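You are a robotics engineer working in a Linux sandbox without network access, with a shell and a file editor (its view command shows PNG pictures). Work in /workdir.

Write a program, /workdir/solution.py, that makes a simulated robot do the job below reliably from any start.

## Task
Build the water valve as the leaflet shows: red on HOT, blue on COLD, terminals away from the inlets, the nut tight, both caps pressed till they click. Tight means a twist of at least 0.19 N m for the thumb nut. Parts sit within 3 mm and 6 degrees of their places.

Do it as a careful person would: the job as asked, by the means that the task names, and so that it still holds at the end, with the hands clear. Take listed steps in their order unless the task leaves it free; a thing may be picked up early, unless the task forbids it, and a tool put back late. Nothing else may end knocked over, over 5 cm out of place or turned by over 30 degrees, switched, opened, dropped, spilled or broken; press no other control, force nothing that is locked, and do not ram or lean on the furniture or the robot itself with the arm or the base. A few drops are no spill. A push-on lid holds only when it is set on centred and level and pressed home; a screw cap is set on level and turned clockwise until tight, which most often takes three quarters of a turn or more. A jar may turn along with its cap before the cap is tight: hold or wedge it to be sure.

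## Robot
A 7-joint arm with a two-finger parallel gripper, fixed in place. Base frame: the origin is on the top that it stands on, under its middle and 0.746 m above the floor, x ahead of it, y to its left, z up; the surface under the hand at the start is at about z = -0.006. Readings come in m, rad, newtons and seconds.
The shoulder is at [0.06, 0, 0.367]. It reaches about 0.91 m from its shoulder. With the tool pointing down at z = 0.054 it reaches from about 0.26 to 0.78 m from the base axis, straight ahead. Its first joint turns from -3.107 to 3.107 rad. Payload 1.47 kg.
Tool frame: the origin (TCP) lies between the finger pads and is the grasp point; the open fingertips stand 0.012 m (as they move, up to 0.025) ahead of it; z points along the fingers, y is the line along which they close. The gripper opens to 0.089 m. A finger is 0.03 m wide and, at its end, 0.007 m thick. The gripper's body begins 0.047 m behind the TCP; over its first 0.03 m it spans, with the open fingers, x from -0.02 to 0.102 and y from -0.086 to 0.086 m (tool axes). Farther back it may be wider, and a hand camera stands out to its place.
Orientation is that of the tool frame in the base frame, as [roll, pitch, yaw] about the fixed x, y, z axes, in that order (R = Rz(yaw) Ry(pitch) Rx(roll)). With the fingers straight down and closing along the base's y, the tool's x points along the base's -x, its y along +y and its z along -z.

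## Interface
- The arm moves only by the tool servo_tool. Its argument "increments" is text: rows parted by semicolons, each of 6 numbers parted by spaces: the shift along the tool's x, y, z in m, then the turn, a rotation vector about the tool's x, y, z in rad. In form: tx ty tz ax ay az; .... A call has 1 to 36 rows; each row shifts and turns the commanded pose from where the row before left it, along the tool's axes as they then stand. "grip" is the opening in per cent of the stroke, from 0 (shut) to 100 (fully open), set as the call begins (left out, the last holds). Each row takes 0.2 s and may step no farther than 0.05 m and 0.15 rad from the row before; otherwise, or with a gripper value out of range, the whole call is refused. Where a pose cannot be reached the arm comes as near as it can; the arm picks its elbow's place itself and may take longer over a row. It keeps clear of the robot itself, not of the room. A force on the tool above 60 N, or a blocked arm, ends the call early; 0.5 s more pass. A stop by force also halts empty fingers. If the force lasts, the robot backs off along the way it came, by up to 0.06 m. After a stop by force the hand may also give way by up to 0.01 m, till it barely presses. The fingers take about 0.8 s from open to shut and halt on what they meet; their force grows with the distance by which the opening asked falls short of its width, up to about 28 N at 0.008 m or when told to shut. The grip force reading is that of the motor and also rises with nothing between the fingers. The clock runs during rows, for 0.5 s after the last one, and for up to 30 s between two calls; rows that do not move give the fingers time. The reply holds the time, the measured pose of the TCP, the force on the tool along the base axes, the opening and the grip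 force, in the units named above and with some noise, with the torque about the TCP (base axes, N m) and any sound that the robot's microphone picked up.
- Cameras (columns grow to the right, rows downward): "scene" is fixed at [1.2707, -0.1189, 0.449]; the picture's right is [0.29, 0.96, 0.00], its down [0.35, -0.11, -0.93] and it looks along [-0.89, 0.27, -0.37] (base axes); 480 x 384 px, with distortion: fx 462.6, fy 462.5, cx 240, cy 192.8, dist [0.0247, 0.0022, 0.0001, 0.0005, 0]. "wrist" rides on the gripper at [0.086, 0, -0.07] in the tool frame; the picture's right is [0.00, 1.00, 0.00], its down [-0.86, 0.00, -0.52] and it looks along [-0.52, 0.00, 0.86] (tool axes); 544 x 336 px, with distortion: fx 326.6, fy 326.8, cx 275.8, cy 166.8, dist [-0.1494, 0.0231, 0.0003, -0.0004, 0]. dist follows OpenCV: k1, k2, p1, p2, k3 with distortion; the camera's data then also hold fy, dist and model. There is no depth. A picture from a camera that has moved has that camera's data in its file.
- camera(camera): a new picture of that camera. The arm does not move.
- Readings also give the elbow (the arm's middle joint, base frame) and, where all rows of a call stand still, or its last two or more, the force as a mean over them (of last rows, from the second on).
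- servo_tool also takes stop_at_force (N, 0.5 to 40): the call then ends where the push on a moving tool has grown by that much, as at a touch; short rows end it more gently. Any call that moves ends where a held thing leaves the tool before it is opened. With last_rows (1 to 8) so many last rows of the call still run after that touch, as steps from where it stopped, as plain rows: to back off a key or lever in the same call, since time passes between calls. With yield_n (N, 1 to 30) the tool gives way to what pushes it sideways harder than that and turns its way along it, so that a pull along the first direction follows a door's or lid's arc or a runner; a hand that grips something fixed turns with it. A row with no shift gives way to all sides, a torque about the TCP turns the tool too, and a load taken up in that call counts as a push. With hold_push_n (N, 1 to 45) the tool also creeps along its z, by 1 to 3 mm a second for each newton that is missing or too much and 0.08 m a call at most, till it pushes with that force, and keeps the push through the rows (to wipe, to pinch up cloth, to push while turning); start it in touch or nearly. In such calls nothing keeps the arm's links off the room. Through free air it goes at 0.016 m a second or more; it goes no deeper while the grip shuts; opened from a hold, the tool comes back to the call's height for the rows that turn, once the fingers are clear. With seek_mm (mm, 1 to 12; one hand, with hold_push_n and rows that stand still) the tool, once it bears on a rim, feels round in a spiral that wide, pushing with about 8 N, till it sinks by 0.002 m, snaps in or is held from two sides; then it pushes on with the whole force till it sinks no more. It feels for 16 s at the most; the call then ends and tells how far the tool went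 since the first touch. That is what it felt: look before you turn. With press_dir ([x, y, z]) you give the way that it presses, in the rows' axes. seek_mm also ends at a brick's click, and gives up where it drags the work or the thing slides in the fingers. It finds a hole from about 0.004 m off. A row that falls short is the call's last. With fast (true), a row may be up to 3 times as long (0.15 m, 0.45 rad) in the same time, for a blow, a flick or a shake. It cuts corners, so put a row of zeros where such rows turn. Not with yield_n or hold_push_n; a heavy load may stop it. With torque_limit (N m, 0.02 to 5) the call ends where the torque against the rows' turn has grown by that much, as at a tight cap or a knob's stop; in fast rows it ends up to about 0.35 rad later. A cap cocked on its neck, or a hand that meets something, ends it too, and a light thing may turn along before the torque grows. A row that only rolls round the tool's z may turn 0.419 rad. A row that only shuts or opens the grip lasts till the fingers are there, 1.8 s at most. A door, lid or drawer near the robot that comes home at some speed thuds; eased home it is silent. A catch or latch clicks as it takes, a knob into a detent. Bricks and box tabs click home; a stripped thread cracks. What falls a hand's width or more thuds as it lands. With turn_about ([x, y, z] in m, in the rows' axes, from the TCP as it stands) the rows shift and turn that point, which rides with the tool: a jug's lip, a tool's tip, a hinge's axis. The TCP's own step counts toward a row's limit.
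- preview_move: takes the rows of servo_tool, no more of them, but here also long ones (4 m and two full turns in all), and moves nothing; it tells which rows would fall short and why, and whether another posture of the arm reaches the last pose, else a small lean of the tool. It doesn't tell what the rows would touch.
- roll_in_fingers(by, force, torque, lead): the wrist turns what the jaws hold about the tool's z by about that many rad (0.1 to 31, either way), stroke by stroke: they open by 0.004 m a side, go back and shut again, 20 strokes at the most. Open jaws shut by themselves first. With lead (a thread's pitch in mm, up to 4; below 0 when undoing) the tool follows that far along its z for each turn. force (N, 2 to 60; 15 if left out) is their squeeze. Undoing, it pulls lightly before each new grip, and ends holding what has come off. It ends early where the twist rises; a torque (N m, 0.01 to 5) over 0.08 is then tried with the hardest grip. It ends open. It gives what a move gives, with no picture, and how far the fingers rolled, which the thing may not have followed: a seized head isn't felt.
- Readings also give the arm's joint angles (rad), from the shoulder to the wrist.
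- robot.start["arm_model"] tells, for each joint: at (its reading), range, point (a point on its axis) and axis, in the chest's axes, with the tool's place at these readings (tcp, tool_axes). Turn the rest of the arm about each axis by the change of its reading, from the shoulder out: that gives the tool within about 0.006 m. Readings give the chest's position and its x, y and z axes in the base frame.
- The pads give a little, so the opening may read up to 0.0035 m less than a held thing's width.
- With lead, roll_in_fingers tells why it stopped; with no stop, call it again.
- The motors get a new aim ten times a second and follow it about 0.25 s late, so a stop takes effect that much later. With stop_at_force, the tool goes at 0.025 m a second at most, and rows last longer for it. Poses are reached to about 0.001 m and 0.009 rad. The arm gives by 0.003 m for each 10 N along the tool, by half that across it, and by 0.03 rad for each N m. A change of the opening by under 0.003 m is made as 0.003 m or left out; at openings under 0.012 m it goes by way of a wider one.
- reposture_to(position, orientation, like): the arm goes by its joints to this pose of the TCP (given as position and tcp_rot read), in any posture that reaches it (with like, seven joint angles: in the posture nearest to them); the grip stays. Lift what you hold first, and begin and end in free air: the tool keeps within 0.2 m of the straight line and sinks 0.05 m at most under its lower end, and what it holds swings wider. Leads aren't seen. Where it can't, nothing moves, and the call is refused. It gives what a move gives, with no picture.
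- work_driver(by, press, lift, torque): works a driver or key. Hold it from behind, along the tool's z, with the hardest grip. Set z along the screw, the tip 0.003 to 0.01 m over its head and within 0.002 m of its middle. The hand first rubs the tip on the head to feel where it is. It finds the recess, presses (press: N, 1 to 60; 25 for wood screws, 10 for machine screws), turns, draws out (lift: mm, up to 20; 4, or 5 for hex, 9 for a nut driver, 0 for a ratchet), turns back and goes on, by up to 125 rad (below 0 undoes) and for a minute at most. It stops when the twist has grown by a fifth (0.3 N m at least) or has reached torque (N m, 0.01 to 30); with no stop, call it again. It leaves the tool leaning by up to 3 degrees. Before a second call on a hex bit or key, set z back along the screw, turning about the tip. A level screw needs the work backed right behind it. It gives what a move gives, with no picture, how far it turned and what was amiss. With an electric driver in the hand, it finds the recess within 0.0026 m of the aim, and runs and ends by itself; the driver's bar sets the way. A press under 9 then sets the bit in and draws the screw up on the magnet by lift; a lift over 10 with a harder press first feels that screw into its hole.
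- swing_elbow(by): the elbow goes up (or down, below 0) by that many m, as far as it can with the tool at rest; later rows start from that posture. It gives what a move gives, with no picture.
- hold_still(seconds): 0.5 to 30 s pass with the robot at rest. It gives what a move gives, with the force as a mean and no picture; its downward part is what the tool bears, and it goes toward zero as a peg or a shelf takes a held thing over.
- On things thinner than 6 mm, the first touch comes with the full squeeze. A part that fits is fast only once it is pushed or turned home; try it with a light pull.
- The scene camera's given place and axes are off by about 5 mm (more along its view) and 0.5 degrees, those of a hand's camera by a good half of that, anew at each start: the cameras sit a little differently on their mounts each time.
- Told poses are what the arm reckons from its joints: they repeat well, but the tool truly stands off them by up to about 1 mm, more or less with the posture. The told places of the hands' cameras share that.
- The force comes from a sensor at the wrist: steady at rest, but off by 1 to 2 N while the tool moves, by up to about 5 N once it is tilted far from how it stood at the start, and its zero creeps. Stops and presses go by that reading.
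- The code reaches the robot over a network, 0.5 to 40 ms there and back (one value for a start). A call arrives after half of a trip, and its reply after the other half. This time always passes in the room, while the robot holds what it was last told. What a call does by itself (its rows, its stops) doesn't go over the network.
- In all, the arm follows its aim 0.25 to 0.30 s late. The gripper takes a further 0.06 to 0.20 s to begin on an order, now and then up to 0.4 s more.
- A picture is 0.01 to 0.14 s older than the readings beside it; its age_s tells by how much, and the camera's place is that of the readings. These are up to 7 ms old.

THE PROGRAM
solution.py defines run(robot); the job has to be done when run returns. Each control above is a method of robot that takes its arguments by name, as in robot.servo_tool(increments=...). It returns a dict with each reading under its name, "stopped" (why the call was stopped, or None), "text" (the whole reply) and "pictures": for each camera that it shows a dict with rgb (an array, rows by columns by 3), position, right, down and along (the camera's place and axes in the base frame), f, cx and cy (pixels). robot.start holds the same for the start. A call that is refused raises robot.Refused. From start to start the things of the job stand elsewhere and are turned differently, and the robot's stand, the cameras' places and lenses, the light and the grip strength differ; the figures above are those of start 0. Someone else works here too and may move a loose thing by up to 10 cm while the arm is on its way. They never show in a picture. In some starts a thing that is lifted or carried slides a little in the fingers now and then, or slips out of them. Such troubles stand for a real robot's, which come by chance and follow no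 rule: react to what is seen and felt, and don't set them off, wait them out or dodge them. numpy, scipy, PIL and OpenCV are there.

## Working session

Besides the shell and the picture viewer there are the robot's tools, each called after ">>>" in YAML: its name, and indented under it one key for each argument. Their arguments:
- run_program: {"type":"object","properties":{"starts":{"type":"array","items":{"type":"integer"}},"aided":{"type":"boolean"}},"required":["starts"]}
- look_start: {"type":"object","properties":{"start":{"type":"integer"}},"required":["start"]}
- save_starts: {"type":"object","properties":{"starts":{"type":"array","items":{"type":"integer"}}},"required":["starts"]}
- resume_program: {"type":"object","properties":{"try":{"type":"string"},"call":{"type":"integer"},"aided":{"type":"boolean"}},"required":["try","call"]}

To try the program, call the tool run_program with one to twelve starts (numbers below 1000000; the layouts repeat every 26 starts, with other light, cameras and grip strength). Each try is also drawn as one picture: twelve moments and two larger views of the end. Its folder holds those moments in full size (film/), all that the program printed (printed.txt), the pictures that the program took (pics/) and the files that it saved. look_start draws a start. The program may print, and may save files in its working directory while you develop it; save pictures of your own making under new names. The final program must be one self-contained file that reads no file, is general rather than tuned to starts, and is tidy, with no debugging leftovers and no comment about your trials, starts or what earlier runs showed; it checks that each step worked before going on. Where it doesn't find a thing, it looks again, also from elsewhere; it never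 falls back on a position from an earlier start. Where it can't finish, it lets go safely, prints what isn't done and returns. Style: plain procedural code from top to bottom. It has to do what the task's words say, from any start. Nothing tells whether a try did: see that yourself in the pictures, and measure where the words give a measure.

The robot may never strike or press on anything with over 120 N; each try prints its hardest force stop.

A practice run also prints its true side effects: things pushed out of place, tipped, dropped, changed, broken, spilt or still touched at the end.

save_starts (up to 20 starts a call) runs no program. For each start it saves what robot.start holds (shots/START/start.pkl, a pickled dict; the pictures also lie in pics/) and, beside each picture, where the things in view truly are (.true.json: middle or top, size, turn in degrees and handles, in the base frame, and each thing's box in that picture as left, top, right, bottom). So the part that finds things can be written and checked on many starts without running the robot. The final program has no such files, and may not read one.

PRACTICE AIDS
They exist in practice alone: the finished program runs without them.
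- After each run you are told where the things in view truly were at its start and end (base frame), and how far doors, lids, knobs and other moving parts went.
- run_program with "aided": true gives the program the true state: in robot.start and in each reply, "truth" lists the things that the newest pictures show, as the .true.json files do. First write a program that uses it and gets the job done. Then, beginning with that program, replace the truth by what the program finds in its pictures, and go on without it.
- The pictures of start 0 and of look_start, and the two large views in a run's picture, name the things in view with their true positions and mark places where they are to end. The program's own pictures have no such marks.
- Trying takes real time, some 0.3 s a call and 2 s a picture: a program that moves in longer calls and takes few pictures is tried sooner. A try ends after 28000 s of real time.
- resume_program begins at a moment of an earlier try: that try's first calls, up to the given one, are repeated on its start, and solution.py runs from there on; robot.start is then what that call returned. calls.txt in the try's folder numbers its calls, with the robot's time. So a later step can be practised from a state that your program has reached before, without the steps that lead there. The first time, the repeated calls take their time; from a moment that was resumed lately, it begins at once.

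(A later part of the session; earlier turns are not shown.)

View /workdir/runs/050_start154/film.png

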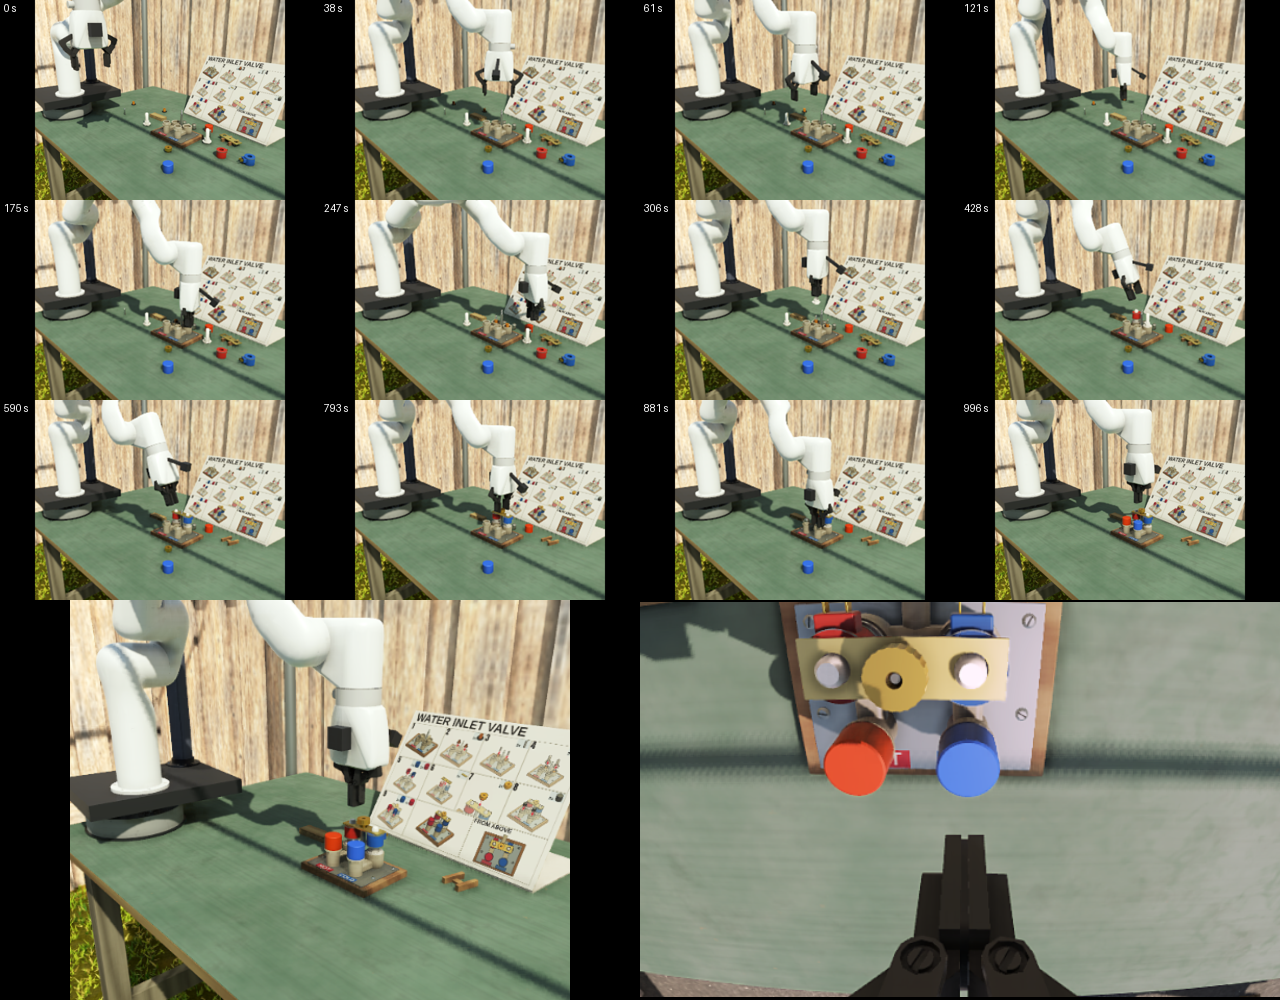

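View /workdir/runs/050_start155/film.png

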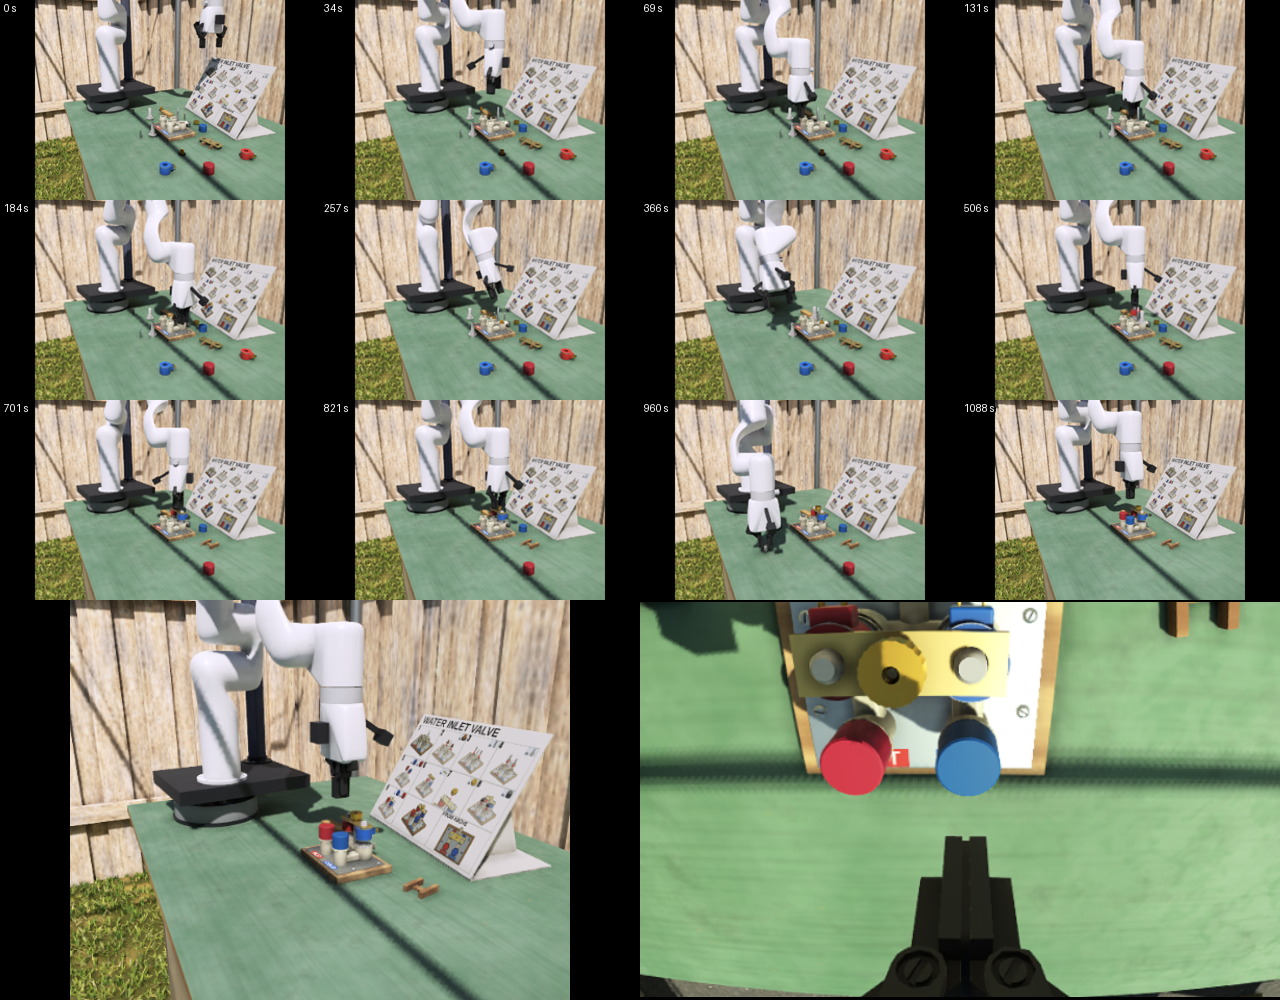

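```bash
cd /workdir/runs; ls 050_start155; ls 050_start155/pics | tail -6; ls 050_start154/pics | tail -6; tail -30 050_start155/calls.txt | cut -c1-260
```

```text
calls.txt
film
film.png
pics
printed.txt
solution.py
654_wrist.json
654_wrist.png
657_wrist.json
657_wrist.png
664_wrist.json
664_wrist.png
618_wrist.json
618_wrist.png
621_wrist.json
621_wrist.png
628_wrist.json
628_wrist.png
592 1041.7 s servo_tool
593 1041.7 s camera
594 1043.0 s servo_tool
595 1043.9 s servo_tool
596 1045.4 s reposture_to
597 1047.0 s servo_tool
598 1049.0 s servo_tool
599 1049.0 s camera
600 1051.2 s servo_tool
601 1052.8 s servo_tool
602 1052.8 s camera
603 1054.5 s servo_tool
604 1055.9 s servo_tool
605 1058.8 s servo_tool
606 1060.0 s servo_tool
607 1062.2 s reposture_to
608 1063.5 s servo_tool
609 1063.6 s camera
610 1064.7 s servo_tool
611 1068.6 s servo_tool
612 1070.2 s servo_tool
613 1071.8 s servo_tool
614 1073.1 s servo_tool
615 1076.7 s servo_tool
616 1079.3 s servo_tool
617 1081.9 s servo_tool
618 1084.5 s servo_tool
619 1086.0 s servo_tool
620 1087.0 s servo_tool
621 1088.0 s servo_tool
```

View /workdir/runs/050_start156/film.png

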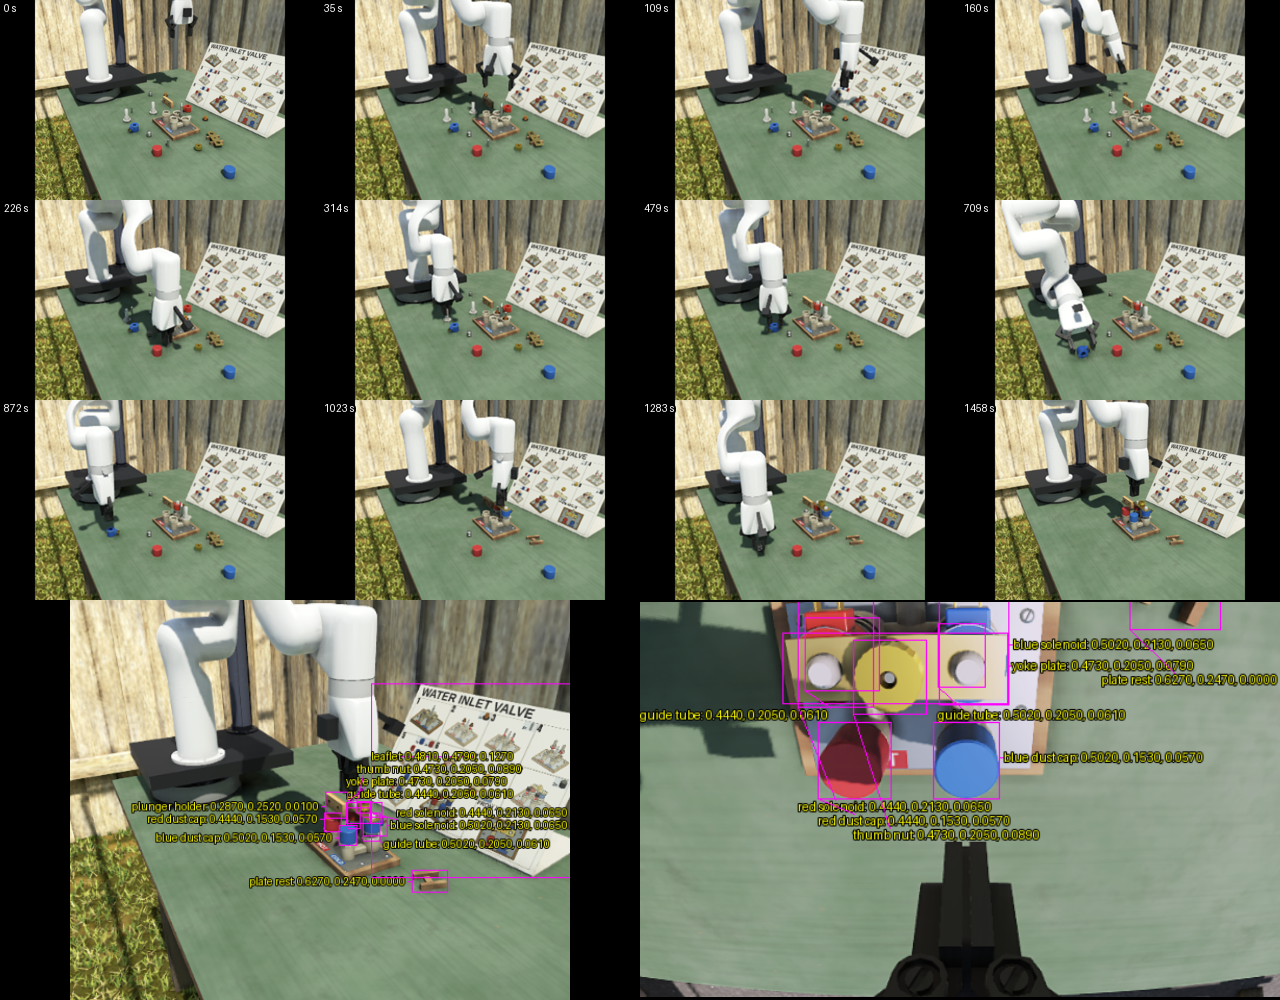

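View /workdir/runs/050_start157/film.png

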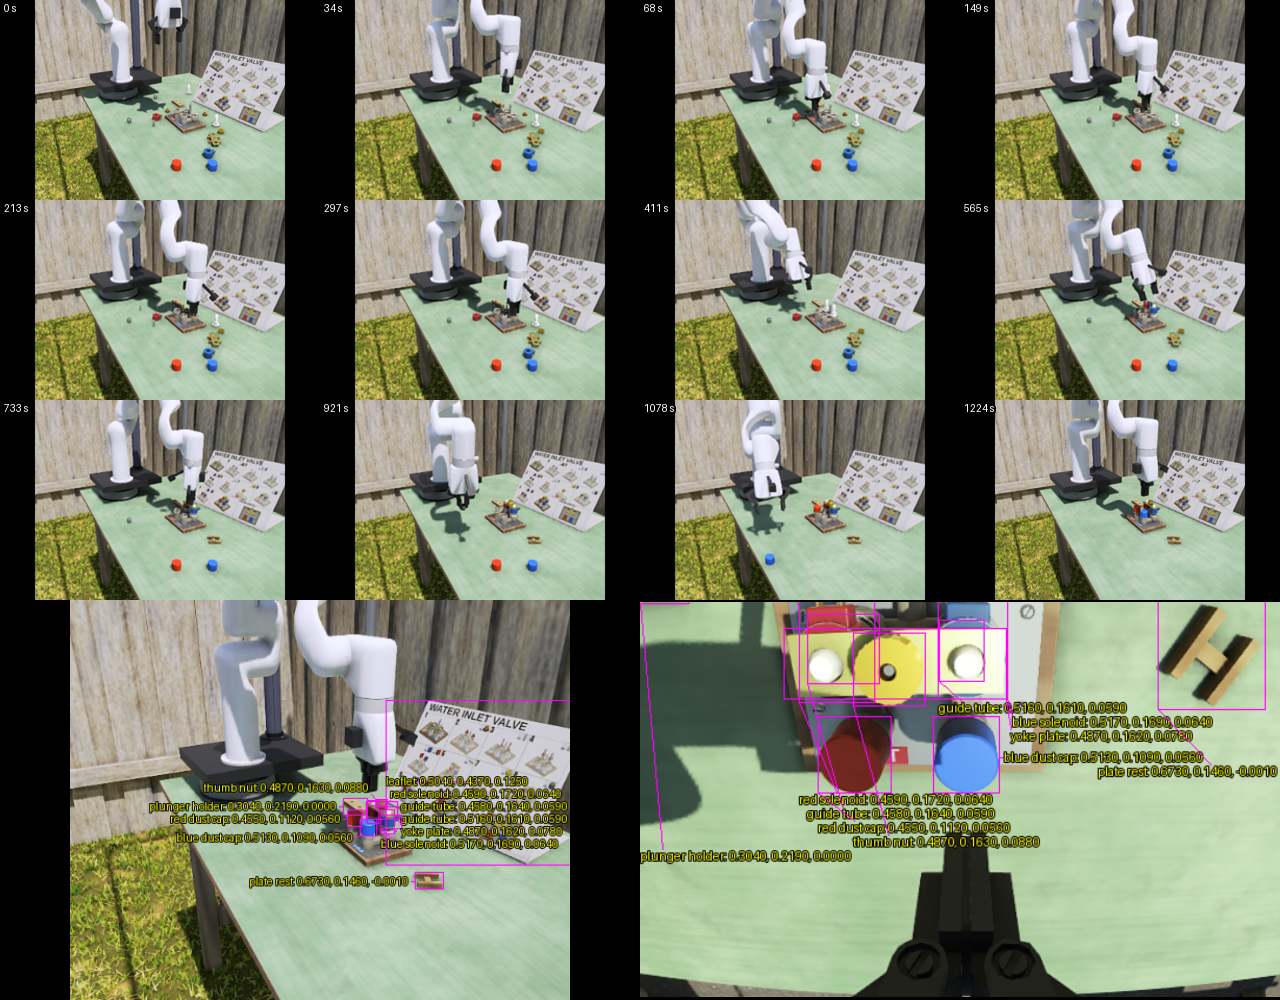

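View /workdir/runs/050_start158/film.png

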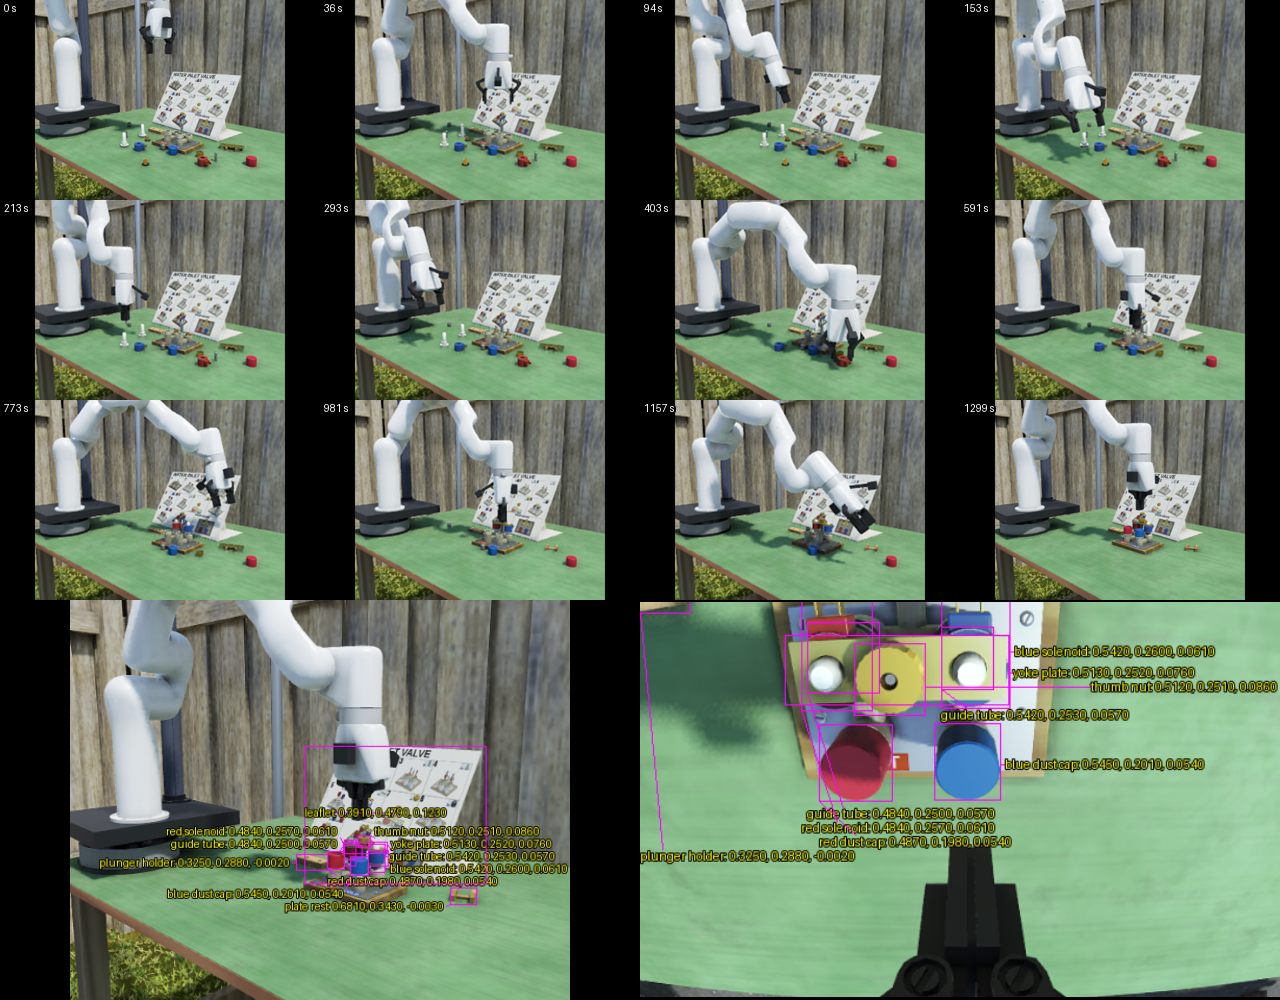

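```bash
cd /workdir; sed -n 1,520p solution.py
```

```text
"""Builds the water inlet valve. Lengths are in mm, angles in rad, poses are 4 x 4 matrices."""
from collections import namedtuple
from contextlib import suppress
from functools import cache
from types import SimpleNamespace

import cv2
import numpy as np
from numpy.lib.stride_tricks import sliding_window_view
from scipy.ndimage import uniform_filter
from scipy.optimize import least_squares
from scipy.spatial import KDTree
from scipy.spatial.transform import Rotation

cv2.setNumThreads(1)

PI = np.pi
UP = np.array([0.0, 0.0, 1.0])
SHOULDER = np.array([60.0, 0.0, 367.0])
EYE = np.array([86.0, 0.0, -70.0])
STAND = (-135, 138, -122, 232, -50, 102)
CRUISE = 175
STAGE = 480
TILTS = (0, -0.15, -0.3, -0.45, -0.6, -0.8, -1, 0.15, 0.3, 0.45, 0.6)

# Layers of a picture: two for the direction of edges, then one for each class of colour.
EDGE_COS, EDGE_SIN, TABLE, THING, RED, BLUE, BRASS, GREY, DARK, LIGHT = range(10)
MIRROR = 'grey when it lies, but the colour of the table when it stands'
BORDER = 64
# The least and the greatest log ratios of red and of blue to green that the table has in white light.
TABLE_HUES = (-0.24, -0.27), (-0.14, -0.16)

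# Shapes stand on z = 0. A cone is (colour, x, y, z0, z1, r0, r1), a box is
# (colour, x0, x1, y0, y1, z0, z1), a hole is (x, y, z0, z1, r). A plain is a circle (z, r) that
# shows no edge, and a pipe is a box that only hides things. mark is a radius that a part's mouth
# exceeds only at its foot. The valve's x runs from HOT to COLD, its y from the inlets to the outlet.
SIDES = (-29, 29)
SHAPES = {
    'valve': dict(
        cones=[(THING, x, y, z0, z1, r, r) for x in SIDES for y, z0, z1, r in
               ((0, 30, 43.5, 18.1), (-52, 47, 50, 16.6), (-52, 50, 60, 13.4))]
        + [(THING, 0, 0, 84, 101, 3, 3)],
        boxes=[(THING, -82, 82, -88.2, 33.8, 0, 13.7), (THING, -72, 72, -82.4, 23.7, 15.9, 16),
               (RED, -49, -9, -81.2, -70.4, 16, 16.1), (BLUE, 9, 49, -81.2, -70.4, 16, 16.1)],
        holes=[(x, y, z0, z1, r) for x in SIDES for y, z0, z1, r in
               ((0, 36, 43.5, 12.7), (-52, 50, 60, 10), (-52, 49.9, 50, 5.9))],
        pipes=[(-4.6, 4.6, -4.6, 4.6, 16, 84), (-7, 7, 0, 44, 20, 34), (-42, -16, -64, 13, 16, 33),
               (16, 42, -64, 13, 16, 33), (-40, -18, -63, -41, 16, 47), (18, 40, -63, -41, 16, 47)]),
    'diaphragm': dict(cones=[(GREY, 0, 0, 0, 3, 12, 12), (BRASS, 0, 0, 3, 17, 6.6, 6.6)],
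                      holes=[(0, 0, 3, 17, 4.6)]),
    'plunger': dict(cones=[(MIRROR, 0, 0, 0, 1.7, 2.8, 4), (MIRROR, 0, 0, 1.7, 30.3, 4, 4), (GREY, 0, 0, 30.3, 32, 4, 2.8)]),
    'guide tube': dict(cones=[(GREY, 0, 0, 0, 4.5, 12, 12), (GREY, 0, 0, 4.5, 7.7, 16, 16),
                              (GREY, 0, 0, 7.7, 18.7, 9.7, 9.7), (GREY, 0, 0, 18.7, 51, 6.6, 6.6),
                              (GREY, 0, 0, 51, 55, 6.6, 4.6)]),
    'yoke plate': dict(boxes=[(BRASS, -44, 44, -13, 13, 0, 3)],
                       holes=[(-29, 0, 0, 3, 7), (0, 0, 0, 3, 3.3), (29, 0, 0, 3, 7)]),
    'thumb nut': dict(cones=[(BRASS, 0, 0, 0, 7, 7, 7), (BRASS, 0, 0, 7, 17, 12.4, 12.4)],
                      holes=[(0, 0, 0, 17, 3.1)]),
    'inlet screen': dict(cones=[(DARK, 0, 0, 0, 4, 9.4, 9.4), (LIGHT, 0, 0, 4, 19, 9.4, 9.4)],
                         pipes=[(-3, 3, -3, 3, 19, 22.6)]),
}
for word, colour in (('red', RED), ('blue', BLUE)):
    SHAPES[word + ' cap'] = dict(cones=[(colour, 0, 0, 0, 25.6, 16, 16)], holes=[(0, 0, 0, 23, 13.7)],
                                 plains=[(25.6, 6.9)], mark=12.4)
    SHAPES[word + ' solenoid'] = dict(
        cones=[(colour, 0, 0, 0, 26, 16, 16)], holes=[(0, 0, 0, 26, 6.9)], mark=7.95,
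        boxes=[(colour, -9, 9, 12, 22.1, 9.5, 21.3)] + [(None, x - 0.4, x + 0.4, 22, 31, 12.4, 18.7) for x in (-5.1, 5.1)])

# patch: colour, radius and height of what shows best from above
# width: how thick the part is where it is held
# shoulder, tip: the height that the fingers must stay over, and that of their ends
# entry, seat: the height of its foot over the table where it meets the valve, and where it is home
# leans: how far its axis is from upright when it lies on another face
# steady: the lean from which it still falls back on its foot
Spec = namedtuple('Spec', 'patch width shoulder tip entry seat leans steady')
PARTS = {
    'diaphragm': Spec((THING, 12, 6), 13.2, 3, 8.5, 43.5, 36, (1.94, PI), 0.7),
    'plunger': Spec((GREY, 4, 31), 8, 0, 16.5, 53, 39, (PI / 2,), 0.1),
    'guide tube': Spec((GREY, 15, 14), 13.2, 19, 32, 71, 39, (1.78,), 0.3),
    'red solenoid': Spec((RED, 18, 16), 32, 0, 12, 94, 57.7, (PI / 2,), 0.45),
    'blue solenoid': Spec((BLUE, 18, 16), 32, 0, 12, 94, 57.7, (PI / 2,), 0.45),
    'yoke plate': Spec((BRASS, 24, 12), 26, -12, -5, 101, 83.7, (), 0),
    'thumb nut': Spec((BRASS, 13, 13), 24.8, 0, 6, 101, 86.7, (0.91, PI / 2, PI), 0.3),
    'inlet screen': Spec((GREY, 11, 12), 18.8, 0, 11, 60, 50, (PI / 2, PI), 0.35),
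    'red cap': Spec((RED, 18, 14), 32, 0, 8, 72, 50, (PI / 2, PI), 0.45),
    'blue cap': Spec((BLUE, 18, 14), 32, 0, 8, 72, 50, (PI / 2, PI), 0.45),
}
REVERSIBLE = ('plunger', 'yoke plate')
SHINY = ('plunger', 'inlet screen')
IN_PLAIN_SIGHT = ('yoke plate', 'thumb nut', 'red cap', 'blue cap')

# The leaflet's steps: the part and its place on the valve.
STEPS = ([(kind, x, 0) for kind in ('diaphragm', 'plunger', 'guide tube') for x in SIDES]
         + [('red solenoid', -29, 0), ('blue solenoid', 29, 0), ('yoke plate', 0, 0), ('thumb nut', 0, 0),
            ('inlet screen', -29, -52), ('inlet screen', 29, -52), ('red cap', -29, -52), ('blue cap', 29, -52)])

# What the program knows while it runs.
W = SimpleNamespace()


class Trouble(Exception):
    """A step can't be done."""


class Setback(Exception):
    """A step went wrong, but may be tried again."""


# ---------------------------------------------------------------- geometry

def frame(place=(0, 0, 0), yaw=0.0, lean=0.0, spin=0.0):
    pose = np.eye(4)
    pose[:3, :3] = Rotation.from_euler('ZYZ', [yaw, lean, spin]).as_matrix()
    pose[:3, 3] = place
    return pose


def apply(pose, points):
    return np.asarray(points) @ pose[:3, :3].T + pose[:3, 3]


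def local(pose, points):
    return (np.asarray(points) - pose[:3, 3]) @ pose[:3, :3]


def between(first, second):
    return np.linalg.solve(first, second)


def shifted(pose, by, turn=(0, 0, 0)):
    """The pose moved along, and turned about, the base axes through its own origin."""
    new = pose.copy()
    new[:3, :3] = Rotation.from_rotvec(turn).as_matrix() @ pose[:3, :3]
    new[:3, 3] += by
    return new


def wrap(angle):
    return (angle + PI) % (2 * PI) - PI


def yaw_of(pose):
    return np.arctan2(-pose[0, 1], pose[1, 1])


def apart(first, second):
    return np.linalg.norm(first[:2, 3] - second[:2, 3])


def grid(*axes):
    return np.stack(np.meshgrid(*axes, indexing='ij'), -1).reshape(-1, len(axes)).astype(float)


def circle(x, y, z, radius, count):
    angle = np.arange(count) * 2 * PI / count
    cos, sin = np.cos(angle), np.sin(angle)
    return np.stack([x + radius * cos, y + radius * sin, z + 0 * cos, -sin, cos, 0 * cos], 1)


def segment(start, end, pitch):
    way = np.subtract(end, start)
    length = np.linalg.norm(way)
    count = int(length / pitch + 0.3)
    return np.hstack([start + np.outer(np.arange(count) + 0.5, way) / max(count, 1), np.tile(way / length, (count, 1))])


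def box_gap(limits, points):
    gaps = [np.maximum(limits[2 * i] - points[..., i], points[..., i] - limits[2 * i + 1]) for i in range(3)]
    return np.maximum(np.maximum(gaps[0], gaps[1]), gaps[2])


def gap(kind, points):
    """Rough distance of points, given in a shape's frame, from that shape; negative inside."""
    shape = SHAPES[kind]
    px, py, pz = points[..., 0], points[..., 1], points[..., 2]
    least = np.full(px.shape, 1e3, px.dtype)
    for _, x, y, z0, z1, r0, r1 in shape.get('cones', ()):
        side = np.sqrt((px - x) ** 2 + (py - y) ** 2) - r0 - (r1 - r0) * np.clip((pz - z0) / (z1 - z0), 0, 1)
        least = np.minimum(least, np.maximum(side, np.maximum(z0 - pz, pz - z1)))
    for limits in shape.get('boxes', []) + shape.get('pipes', []):
        least = np.minimum(least, box_gap(limits[-6:], points))
    for x, y, z0, z1, radius in shape.get('holes', ()):
        inside = ((px - x) ** 2 + (py - y) ** 2 < radius ** 2) & (pz >= z0) & (pz <= z1)
        least = np.where(inside, np.maximum(least, 0), least)
    return least


def outline(kind, pose, eye, pitch):
    """Points on the edges that the eye sees, in the shape's frame, with their directions and weights."""
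    shape = SHAPES[kind]
    eye = local(pose, eye)
    rings, lines = set(), []
    for _, x, y, z0, z1, r0, r1 in shape.get('cones', ()):
        rings |= {(x, y, z0, r0), (x, y, z1, r1)}
        off = np.hypot(eye[0] - x, eye[1] - y)
        at_eye = r0 + (r1 - r0) * (eye[2] - z0) / (z1 - z0)
        for side in (-1, 1) if abs(at_eye) < off else ():
            angle = np.arctan2(eye[1] - y, eye[0] - x) + side * np.arccos(at_eye / off)
            out = np.array([np.cos(angle), np.sin(angle), 0])
            lines.append(segment((x, y, z0) + r0 * out, (x, y, z1) + r1 * out, pitch * np.linalg.norm(eye) / off))
    for x, y, z0, z1, radius in shape.get('holes', ()):
        rings |= {(x, y, z0, radius), (x, y, z1, radius)}
    for _, x0, x1, y0, y1, z0, z1 in shape.get('boxes', ()):
        corners = grid((x0, x1), (y0, y1), (z0, z1))
        lines += [segment(corners[i], corners[i | bit], pitch) for i in range(8) for bit in (1, 2, 4) if not i & bit]
    lines += [circle(*ring, int(2 * PI * max(ring[3], 5) / pitch) + 4) for ring in sorted(rings)]
    count = sum(map(len, lines))
    lines += [circle(0, 0, z, radius, int(2 * PI * radius / pitch)) for z, radius in shape.get('plains', ())]
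    edges = np.vstack(lines)
    weight = np.where(np.arange(len(edges)) < count, 1.0, -2.0)
    toward = eye - edges[:, :3]
    toward /= np.linalg.norm(toward, axis=1, keepdims=True)
    steps = np.cumsum(np.linspace(0.6, 4, 36))[:, None]
    seen = gap(kind, (edges[:, None, :3] + toward[:, None] * steps).astype(np.float32)).min(1) > -0.15
    return edges[seen, :3], edges[seen, 3:], weight[seen]


def pieces(kind, pose):
    """The colour and the hull points of each convex piece of a shape, from the lowest up."""
    shape = SHAPES[kind]
    found = [(paint, np.vstack([circle(x, y, z0, r0, 16), circle(x, y, z1, r1, 16)])[:, :3])
             for paint, x, y, z0, z1, r0, r1 in shape.get('cones', ())]
    found += [(box[0], grid(box[1:3], box[3:5], box[5:7])) for box in shape.get('boxes', ())]
    return [(paint, apply(pose, points)) for paint, points in sorted(found, key=lambda piece: piece[1][:, 2].max())]


def hull(kind, pose):
    return np.vstack([points for _, points in pieces(kind, pose)])


def skin(kind, pose):
    """Points all over the outside of a shape."""
    shape = SHAPES[kind]
    points = [circle(x, y, z, radius, 24)[:, :3] for _, x, y, z0, z1, r0, r1 in shape.get('cones', ())
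              for z, radius in np.linspace((z0, r0), (z1, r1), int((z1 - z0) / 2.5) + 2)]
    points += [grid(*(np.linspace(low, high, int((high - low) / 7) + 2) for low, high in np.reshape(box[-6:], (3, 2))))
               for box in shape.get('boxes', []) + shape.get('pipes', [])]
    return apply(pose, np.vstack(points))


@cache
def height_of(kind):
    return skin(kind, np.eye(4))[:, 2].max()


def middle(kind, pose):
    return apply(pose, UP * height_of(kind) / 2)


def flipped(kind, pose):
    return pose @ frame(UP * height_of(kind), lean=PI)


# ---------------------------------------------------------------- pictures

def soft(value, width):
    return np.clip(0.5 + value / width, 0, 1)


def fingertip(width):
    """How far the fingertips stand ahead of the TCP."""
    return np.interp(width, (0, 20, 36, 53, 72, 89), (24.4, 25, 24.4, 22.6, 18.5, 12.6))


def colour_cast(red, blue):
    """How far the camera and the light shift red and blue against green, judged by the green table."""
    sample = (0.6 * red + 0.4 * blue < -0.02) & (red < 0.12) & (abs(blue + 0.25) < 0.35)
    table = np.median([red[sample], blue[sample]], axis=1) if sample.any() else np.zeros(2)
    return table - np.clip(table, *TABLE_HUES)


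def prepare(shot, tool, width):
    """Turns a wrist picture into layers of edge direction and of colour class."""
    told = frame(np.multiply(shot['position'], 1000))
    told[:3, :3] = Rotation.from_matrix(np.transpose([shot['right'], shot['down'], shot['along']])).as_matrix()
    pic = SimpleNamespace(told=told, as_taken=True, focal=np.array([shot['f'], shot.get('fy', shot['f'])]),
                          centre=np.array([shot['cx'], shot['cy']]), dist=np.array(shot.get('dist', np.zeros(5)), float))
    rgb = np.asarray(shot['rgb'], np.float32)
    pic.open = np.ones(rgb.shape[:2], np.uint8)
    for side in (-1, 1):
        finger = np.vstack([grid((-18, 18), (width / 2 - 3, width / 2 + out), [fingertip(width) - back])
                            for out, back in ((11, -2), (34, 45), (50, 80))]) * (1, side, 1)
        cv2.fillConvexPoly(pic.open, cv2.convexHull(project(pic, apply(tool, finger)).astype(np.int32)), 0)

    logs = np.log(cv2.GaussianBlur(rgb, (0, 0), 0.9) + 6)
    red, blue = logs[..., 0] - logs[..., 1], logs[..., 2] - logs[..., 1]
    if W.cast is None:
        W.cast = colour_cast(red, blue)
    unclipped = soft(235 - rgb.min(2), 40)
    red -= W.cast[0] * unclipped
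    blue -= W.cast[1] * unclipped
    green = -0.6 * red - 0.4 * blue
    sample = (green > 0.07) & (red < -0.05) & (blue < 0.08) & (pic.open > 0)
    if sample.mean() > 0.03:
        W.green, W.red = np.median(green[sample]), np.median(red[sample])
    table = soft(green / W.green - 0.52, 0.3) * soft(red / W.red - 0.35, 0.3) * soft(0.24 - blue, 0.1)
    thing = 1 - table
    grey = thing * soft(0.3 - abs(red), 0.15) * soft(0.4 - abs(blue), 0.15)
    lighting = cv2.GaussianBlur(np.dstack([(table + 0.01) * logs[..., 1], table + 0.01]), (0, 0), 7)
    dimness = lighting[..., 0] / lighting[..., 1] - logs[..., 1]
    dark = soft(dimness - 0.35, 0.3)
    glint = 0.65 * np.maximum(soft(-dimness - 0.05, 0.3), soft(rgb.min(2) - 200, 60))
    glare = 0.75 * thing * soft(logs[..., 1] - np.median(logs[..., 1]) + 0.1, 0.15) * soft(blue + 0.32, 0.1)
    classes = [table, thing, np.maximum(soft(red - 0.3, 0.2), glare * soft(red - 0.11, 0.08)),
               np.maximum(soft(blue - red - 0.5, 0.2) * soft(blue - 0.14, 0.1), glare * soft(blue - red - 0.19, 0.08) * soft(blue - 0.04, 0.08)),
               thing * np.maximum(soft(-blue - 0.3, 0.2), glint), grey, grey * dark, grey * (1 - dark)]

    sharp = cv2.GaussianBlur(rgb, (0, 0), 0.6)
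    shade = np.dstack([np.log(sharp + 15), 2 * green])
    dx, dy = (cv2.Scharr(shade, -1, i, 1 - i, scale=1 / 32) for i in (1, 0))
    xx, yy, xy = (dx * dx).sum(2), (dy * dy).sum(2), (dx * dy).sum(2)
    total = xx + yy + 0.06 ** 2
    layers = np.rint(100 * np.stack([(xx - yy) / total, 2 * xy / total] + classes)).astype(np.int8)
    pic.layers = np.pad(layers, ((0, 0), (BORDER, BORDER), (BORDER, BORDER)))
    pic.tones = (32 * sharp - 16 * sharp.mean(2, keepdims=True)).astype(np.int16)
    return pic


def camera(pic, mount=None):
    mount = W.mount if mount is None else mount
    return pic.told @ shifted(np.eye(4), mount[:3], mount[3:] / 1000)


def project(pic, points, mount=None):
    seen = local(camera(pic, mount), points)
    x, y = (seen[..., i] / np.maximum(seen[..., 2], 5) for i in (0, 1))
    k1, k2, p1, p2, k3 = pic.dist
    r2 = np.minimum(x * x + y * y, 2)
    scale = 1 + r2 * (k1 + r2 * (k2 + r2 * k3)) + 2 * (p1 * y + p2 * x)
    return np.stack([x * scale + p2 * r2, y * scale + p1 * r2], -1) * pic.focal + pic.centre


def unproject(pic, pixel, height):
    """The point at that height which a pixel shows."""
    flat = ((np.asarray(pixel, float) - pic.centre) / pic.focal).reshape(1, 1, 2)
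    eye = camera(pic)
    ray = eye[:3, :3] @ np.append(cv2.undistortPoints(flat, np.eye(3), pic.dist), 1)
    return eye[:3, 3] + ray * (height - eye[2, 3]) / min(ray[2], -0.05)


def shown(pic, pixels, margin=2):
    """Which pixels lie in the picture and not behind the fingers."""
    size = np.array(pic.open.shape[::-1])
    col, row = np.clip(np.rint(pixels), 0, size - 1).astype(int).T
    return ((pixels >= margin) & (pixels < size - margin)).all(-1) & (pic.open[row, col] > 0)


def without(pic, things, margin=4):
    """The picture with these things, given as kinds and poses, left out."""
    rest = SimpleNamespace(**dict(vars(pic), open=pic.open.copy()))
    for kind, pose in things:
        for _, points in pieces(kind, pose):
            cv2.fillConvexPoly(rest.open, cv2.convexHull(np.rint(project(pic, points)).astype(np.int32)), 0)
    rest.open = cv2.erode(rest.open, np.ones((2 * margin + 1, 2 * margin + 1)))
    return rest


def changes(pic, earlier):
    """The picture with all that an earlier one from the same place also shows counted as table."""
    now, then = (cv2.GaussianBlur(np.log(np.float32(view.tones + view.tones.mean(2, keepdims=True) + 400)), (0, 0), 0.8)
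                 for view in (pic, earlier))
    corners = apply(W.valve, grid((-70, 70), (-80, 25), (25,)))
    warp = cv2.getPerspectiveTransform(*(np.float32(project(view, corners)) for view in (earlier, pic)))
    then = cv2.warpPerspective(then, warp, pic.open.shape[::-1], borderMode=cv2.BORDER_REPLICATE)
    now -= np.median(now - then, axis=(0, 1))
    now, then = (np.dstack([logs.mean(2), 2.5 * np.diff(logs)]) for logs in (now, then))
    near = np.ones((3, 3))
    new = soft(np.maximum(now - cv2.dilate(then, near), cv2.erode(then, near) - now).max(2) - 0.12, 0.12)
    new = np.pad(cv2.morphologyEx(new, cv2.MORPH_CLOSE, near), BORDER)
    new *= np.pad(0.3 + 0.7 * without(pic, W.fitted, 1).open, BORDER)
    layers = pic.layers * new
    layers[:TABLE] = pic.layers[:TABLE] * np.minimum(0.3 + 2 * cv2.dilate(new, near), 1)
    layers[TABLE] = np.maximum(pic.layers[TABLE], 100 - 100 * new)
    return SimpleNamespace(**dict(vars(pic), layers=layers.astype(np.int8), as_taken=False))


def layer_at(pic, layer, pixels):
    col, row = np.clip(np.rint(pixels) + BORDER, 0, np.array(pic.layers.shape[:0:-1]) - 1).astype(int).T
    return pic.layers[layer, row, col] / 100


def edges_in(pic, kind, pose, spacing):
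    """The shape's edge points, their pixels, their normals in the picture and their weights."""
    eye = camera(pic)[:3, 3]
    pitch = spacing * np.linalg.norm(eye - pose[:3, 3]) / pic.focal[0]
    points, along, weight = outline(kind, pose, eye, pitch * (2 if kind == 'valve' else 1))
    pixels, ahead = project(pic, apply(pose, [points, points + 0.1 * along]))
    normal = (ahead - pixels)[:, ::-1] * (1, -1)
    return points, pixels, normal / (np.linalg.norm(normal, axis=1, keepdims=True) + 1e-9), weight


def sweep(pic, layer, pixels, weight, reach):
    """A weighted sum of a layer over the pixels, for each shift of them by up to reach."""
    windows = sliding_window_view(pic.layers[layer], (2 * reach + 1, 2 * reach + 1))
    col, row = np.clip(np.rint(pixels) + BORDER - reach, 0, np.array(windows.shape[1::-1]) - 1).astype(int).T
    return np.einsum('i,ijk->jk', np.float32(weight / 100), windows[row, col].astype(np.float32))


def edge_sweep(pic, pixels, normal, weight, reach):
    return (sweep(pic, EDGE_COS, pixels, weight * (normal[:, 0] ** 2 - normal[:, 1] ** 2), reach)
            + sweep(pic, EDGE_SIN, pixels, weight * 2 * normal[:, 0] * normal[:, 1], reach))


def scores(pic, kind, pose, reach):
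    """How well, from 0 to 1, a shape fits a picture for each shift by up to reach pixels."""
    _, pixels, normal, weight = edges_in(pic, kind, pose, 2)
    edge = edge_sweep(pic, pixels, normal, weight / weight[weight > 0].sum(), reach)

    corner = np.floor(pixels.min(0)) - 8
    canvas = np.zeros(np.minimum(pixels.max(0) - corner + 9, 900).astype(int)[::-1], np.uint8)
    from_top = local(pose, pic.told[:3, 3])[2] > 0
    patches = pieces(kind, pose)[::1 if from_top else -1]
    patches += [(None, apply(pose, circle(x, y, z1 if from_top else z0, r, 16)[:, :3]))
                for x, y, z0, z1, r in SHAPES[kind].get('holes', ()) if r < 10]
    for paint, points in patches:
        shape = cv2.convexHull(np.rint((project(pic, points) - corner) * 8).astype(np.int32))
        paint = (abs(pose[2, 2]) < 0.7 and GREY) if paint == MIRROR else paint
        cv2.fillConvexPoly(canvas, shape, paint or 1, shift=3)
    outside = cv2.distanceTransform(np.uint8(canvas == 0), cv2.DIST_L2, 3)
    canvas[(outside > 2) & (outside < 5)] = TABLE
    shares, weights = {}, []
    for paint in np.unique(canvas[canvas > 1]):
        spots = np.argwhere(canvas == paint)[:, ::-1] + corner
        weights += [len(spots) if paint in (DARK, LIGHT) else 1] * int(paint != TABLE)
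        spots = spots[::len(spots) // 90 + 1]
        shares[paint] = sweep(pic, paint, spots, np.full(len(spots), 1 / len(spots)), reach)
    bare = shares.pop(TABLE, 1)
    colour = sum(weight * share for weight, share in zip(weights, shares.values())) / max(sum(weights), 1)
    if kind in SHINY and pic.as_taken:
        # Steel with bare table all round takes on its colour. Only a fallen part lies against something.
        colour = np.minimum(colour * np.maximum(0.4 + 1.4 * bare ** 3, bool(W.astray)), 1)
    score = np.sqrt(np.maximum(edge, 0) * colour * (0.4 + 0.6 * bare))
    # The flat yoke may glare all over, but its outline and holes are enough to tell it.
    return np.maximum(score, edge * (0.7 + 0.2 * colour)) if kind == 'yoke plate' else score


def match(pic, kind, pose, reach):
    """Slides a shape by up to reach pixels; gives the best score and the pose there."""
    score = scores(pic, kind, pose, reach)
    best = np.unravel_index(score.argmax(), score.shape)
    centre = middle(kind, pose)
    return score[best], shifted(pose, unproject(pic, project(pic, centre) + best[::-1] - reach, centre[2]) - centre)


def likeness(pic, kind, pose, reach=2):
    """How well, from 0 to 1, a shape's edges show in their place; 1 where too much is hidden to tell."""
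    _, pixels, normal, weight = edges_in(pic, kind, pose, 2)
    weight = 1.0 * (weight > 0) * shown(pic, pixels)
    return edge_sweep(pic, pixels, normal, weight / weight.sum(), reach).max() if weight.mean() > 0.3 else 1


def nearest_edges(pic, pixels, normal, reach):
    """How far along each normal the clearest nearby edge lies, and how strong it is."""
    steps = np.arange(-reach - 1, reach + 1.01, 0.25)
    profile = 0
    for aside in (-1, 0, 1):
        spots = (pixels + aside * normal[:, ::-1] * (1, -1))[:, None] + normal[:, None] * steps[:, None]
        profile += cv2.remap(pic.tones, spots.astype(np.float32), None, cv2.INTER_CUBIC, borderMode=cv2.BORDER_REPLICATE) / 48
    rise = np.linalg.norm(profile[:, 6:] - profile[:, :-6], axis=2)
    before, here, after, steps = rise[:, :-2], rise[:, 1:-1], rise[:, 2:], steps[4:-4]
    merit = np.sqrt(here) * ((here >= before) & (here > after)) * np.exp(-0.7 * (steps / reach) ** 2)
    best = np.arange(len(merit)), merit.argmax(1)
    finer = 0.125 * (before - after)[best] / np.minimum((before - 2 * here + after)[best], -1e-6)
    return steps[best[1]] + np.clip(finer, -0.2, 0.2), merit[best] ** 2


def refine(pics, kind, pose, free, reaches=(3, 2, 1.5)):
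    """Fits a shape's edges to pictures. free lists what may change: 0 to 2 its place, 3 to 5 its
    turn, 6 to 11 the camera's mounting. Gives the pose; the mounting is kept in W."""
    free = list(free)
    for reach in reaches:
        found = []
        for pic in pics:
            points, pixels, normal, weight = edges_in(pic, kind, pose, 2)
            offset, strength = nearest_edges(pic, pixels, normal, reach)
            good = (strength > 4) & (weight > 0) & shown(pic, pixels, 4)
            found.append((pic, points[good], (pixels + normal * offset[:, None])[good], normal[good]))

        def changed(values):
            change = np.zeros(12)
            change[free] = values
            return shifted(pose, change[:3], change[3:6] / 50), W.mount + change[6:]

        def misfit(values):
            new, mount = changed(values)
            return np.concatenate([((project(pic, apply(new, points), mount) - pixels) * normal).sum(1)
                                   for pic, points, pixels, normal in found] + [0.05 * values])

        pose, W.mount = changed(least_squares(misfit, np.zeros(len(free)), loss='cauchy', f_scale=reach / 4,
                                              max_nfev=10, xtol=1e-3, ftol=1e-4).x)
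    return pose


def blobs(pic, paint, radius, height, count):
    """The places at that height where the picture best shows a patch of that colour and radius."""
    size = radius * pic.focal[0] / np.linalg.norm(unproject(pic, pic.centre, height) - camera(pic)[:3, 3])
    layer, table = (pic.layers[i, BORDER:-BORDER, BORDER:-BORDER] / np.float32(100) for i in (paint, TABLE))
    inner, outer = (int(size * factor) | 1 for factor in (1.5, 4))
    patch = cv2.GaussianBlur(cv2.blur(layer * pic.open, (inner, inner)), (0, 0), 1 + size / 8)
    merit = (patch - cv2.blur(layer, (outer, outer))) * cv2.blur(table, (outer + 8, outer + 8))
    peaks = np.argwhere((merit == cv2.dilate(merit, np.ones((inner + 6, inner + 6)))) & (merit > 0.06))
    peaks = peaks[np.argsort(-merit[tuple(peaks.T)])[:count]]
    return [unproject(pic, peak[::-1], height) for peak in peaks], size


# ---------------------------------------------------------------- moving

def hand(place, heading, tilt=0.0):
    """A tool pose. The camera looks toward the heading; a tilt above 0 swings the fingers that way."""
    return frame(place, heading, PI - tilt)


def tilt_of(pose):
    return np.arctan2(-pose[2, 0], -pose[2, 2])


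def inward(place):
    """The heading from a place to the shoulder."""
    return np.arctan2(place[1], place[0] - SHOULDER[0]) + PI
```

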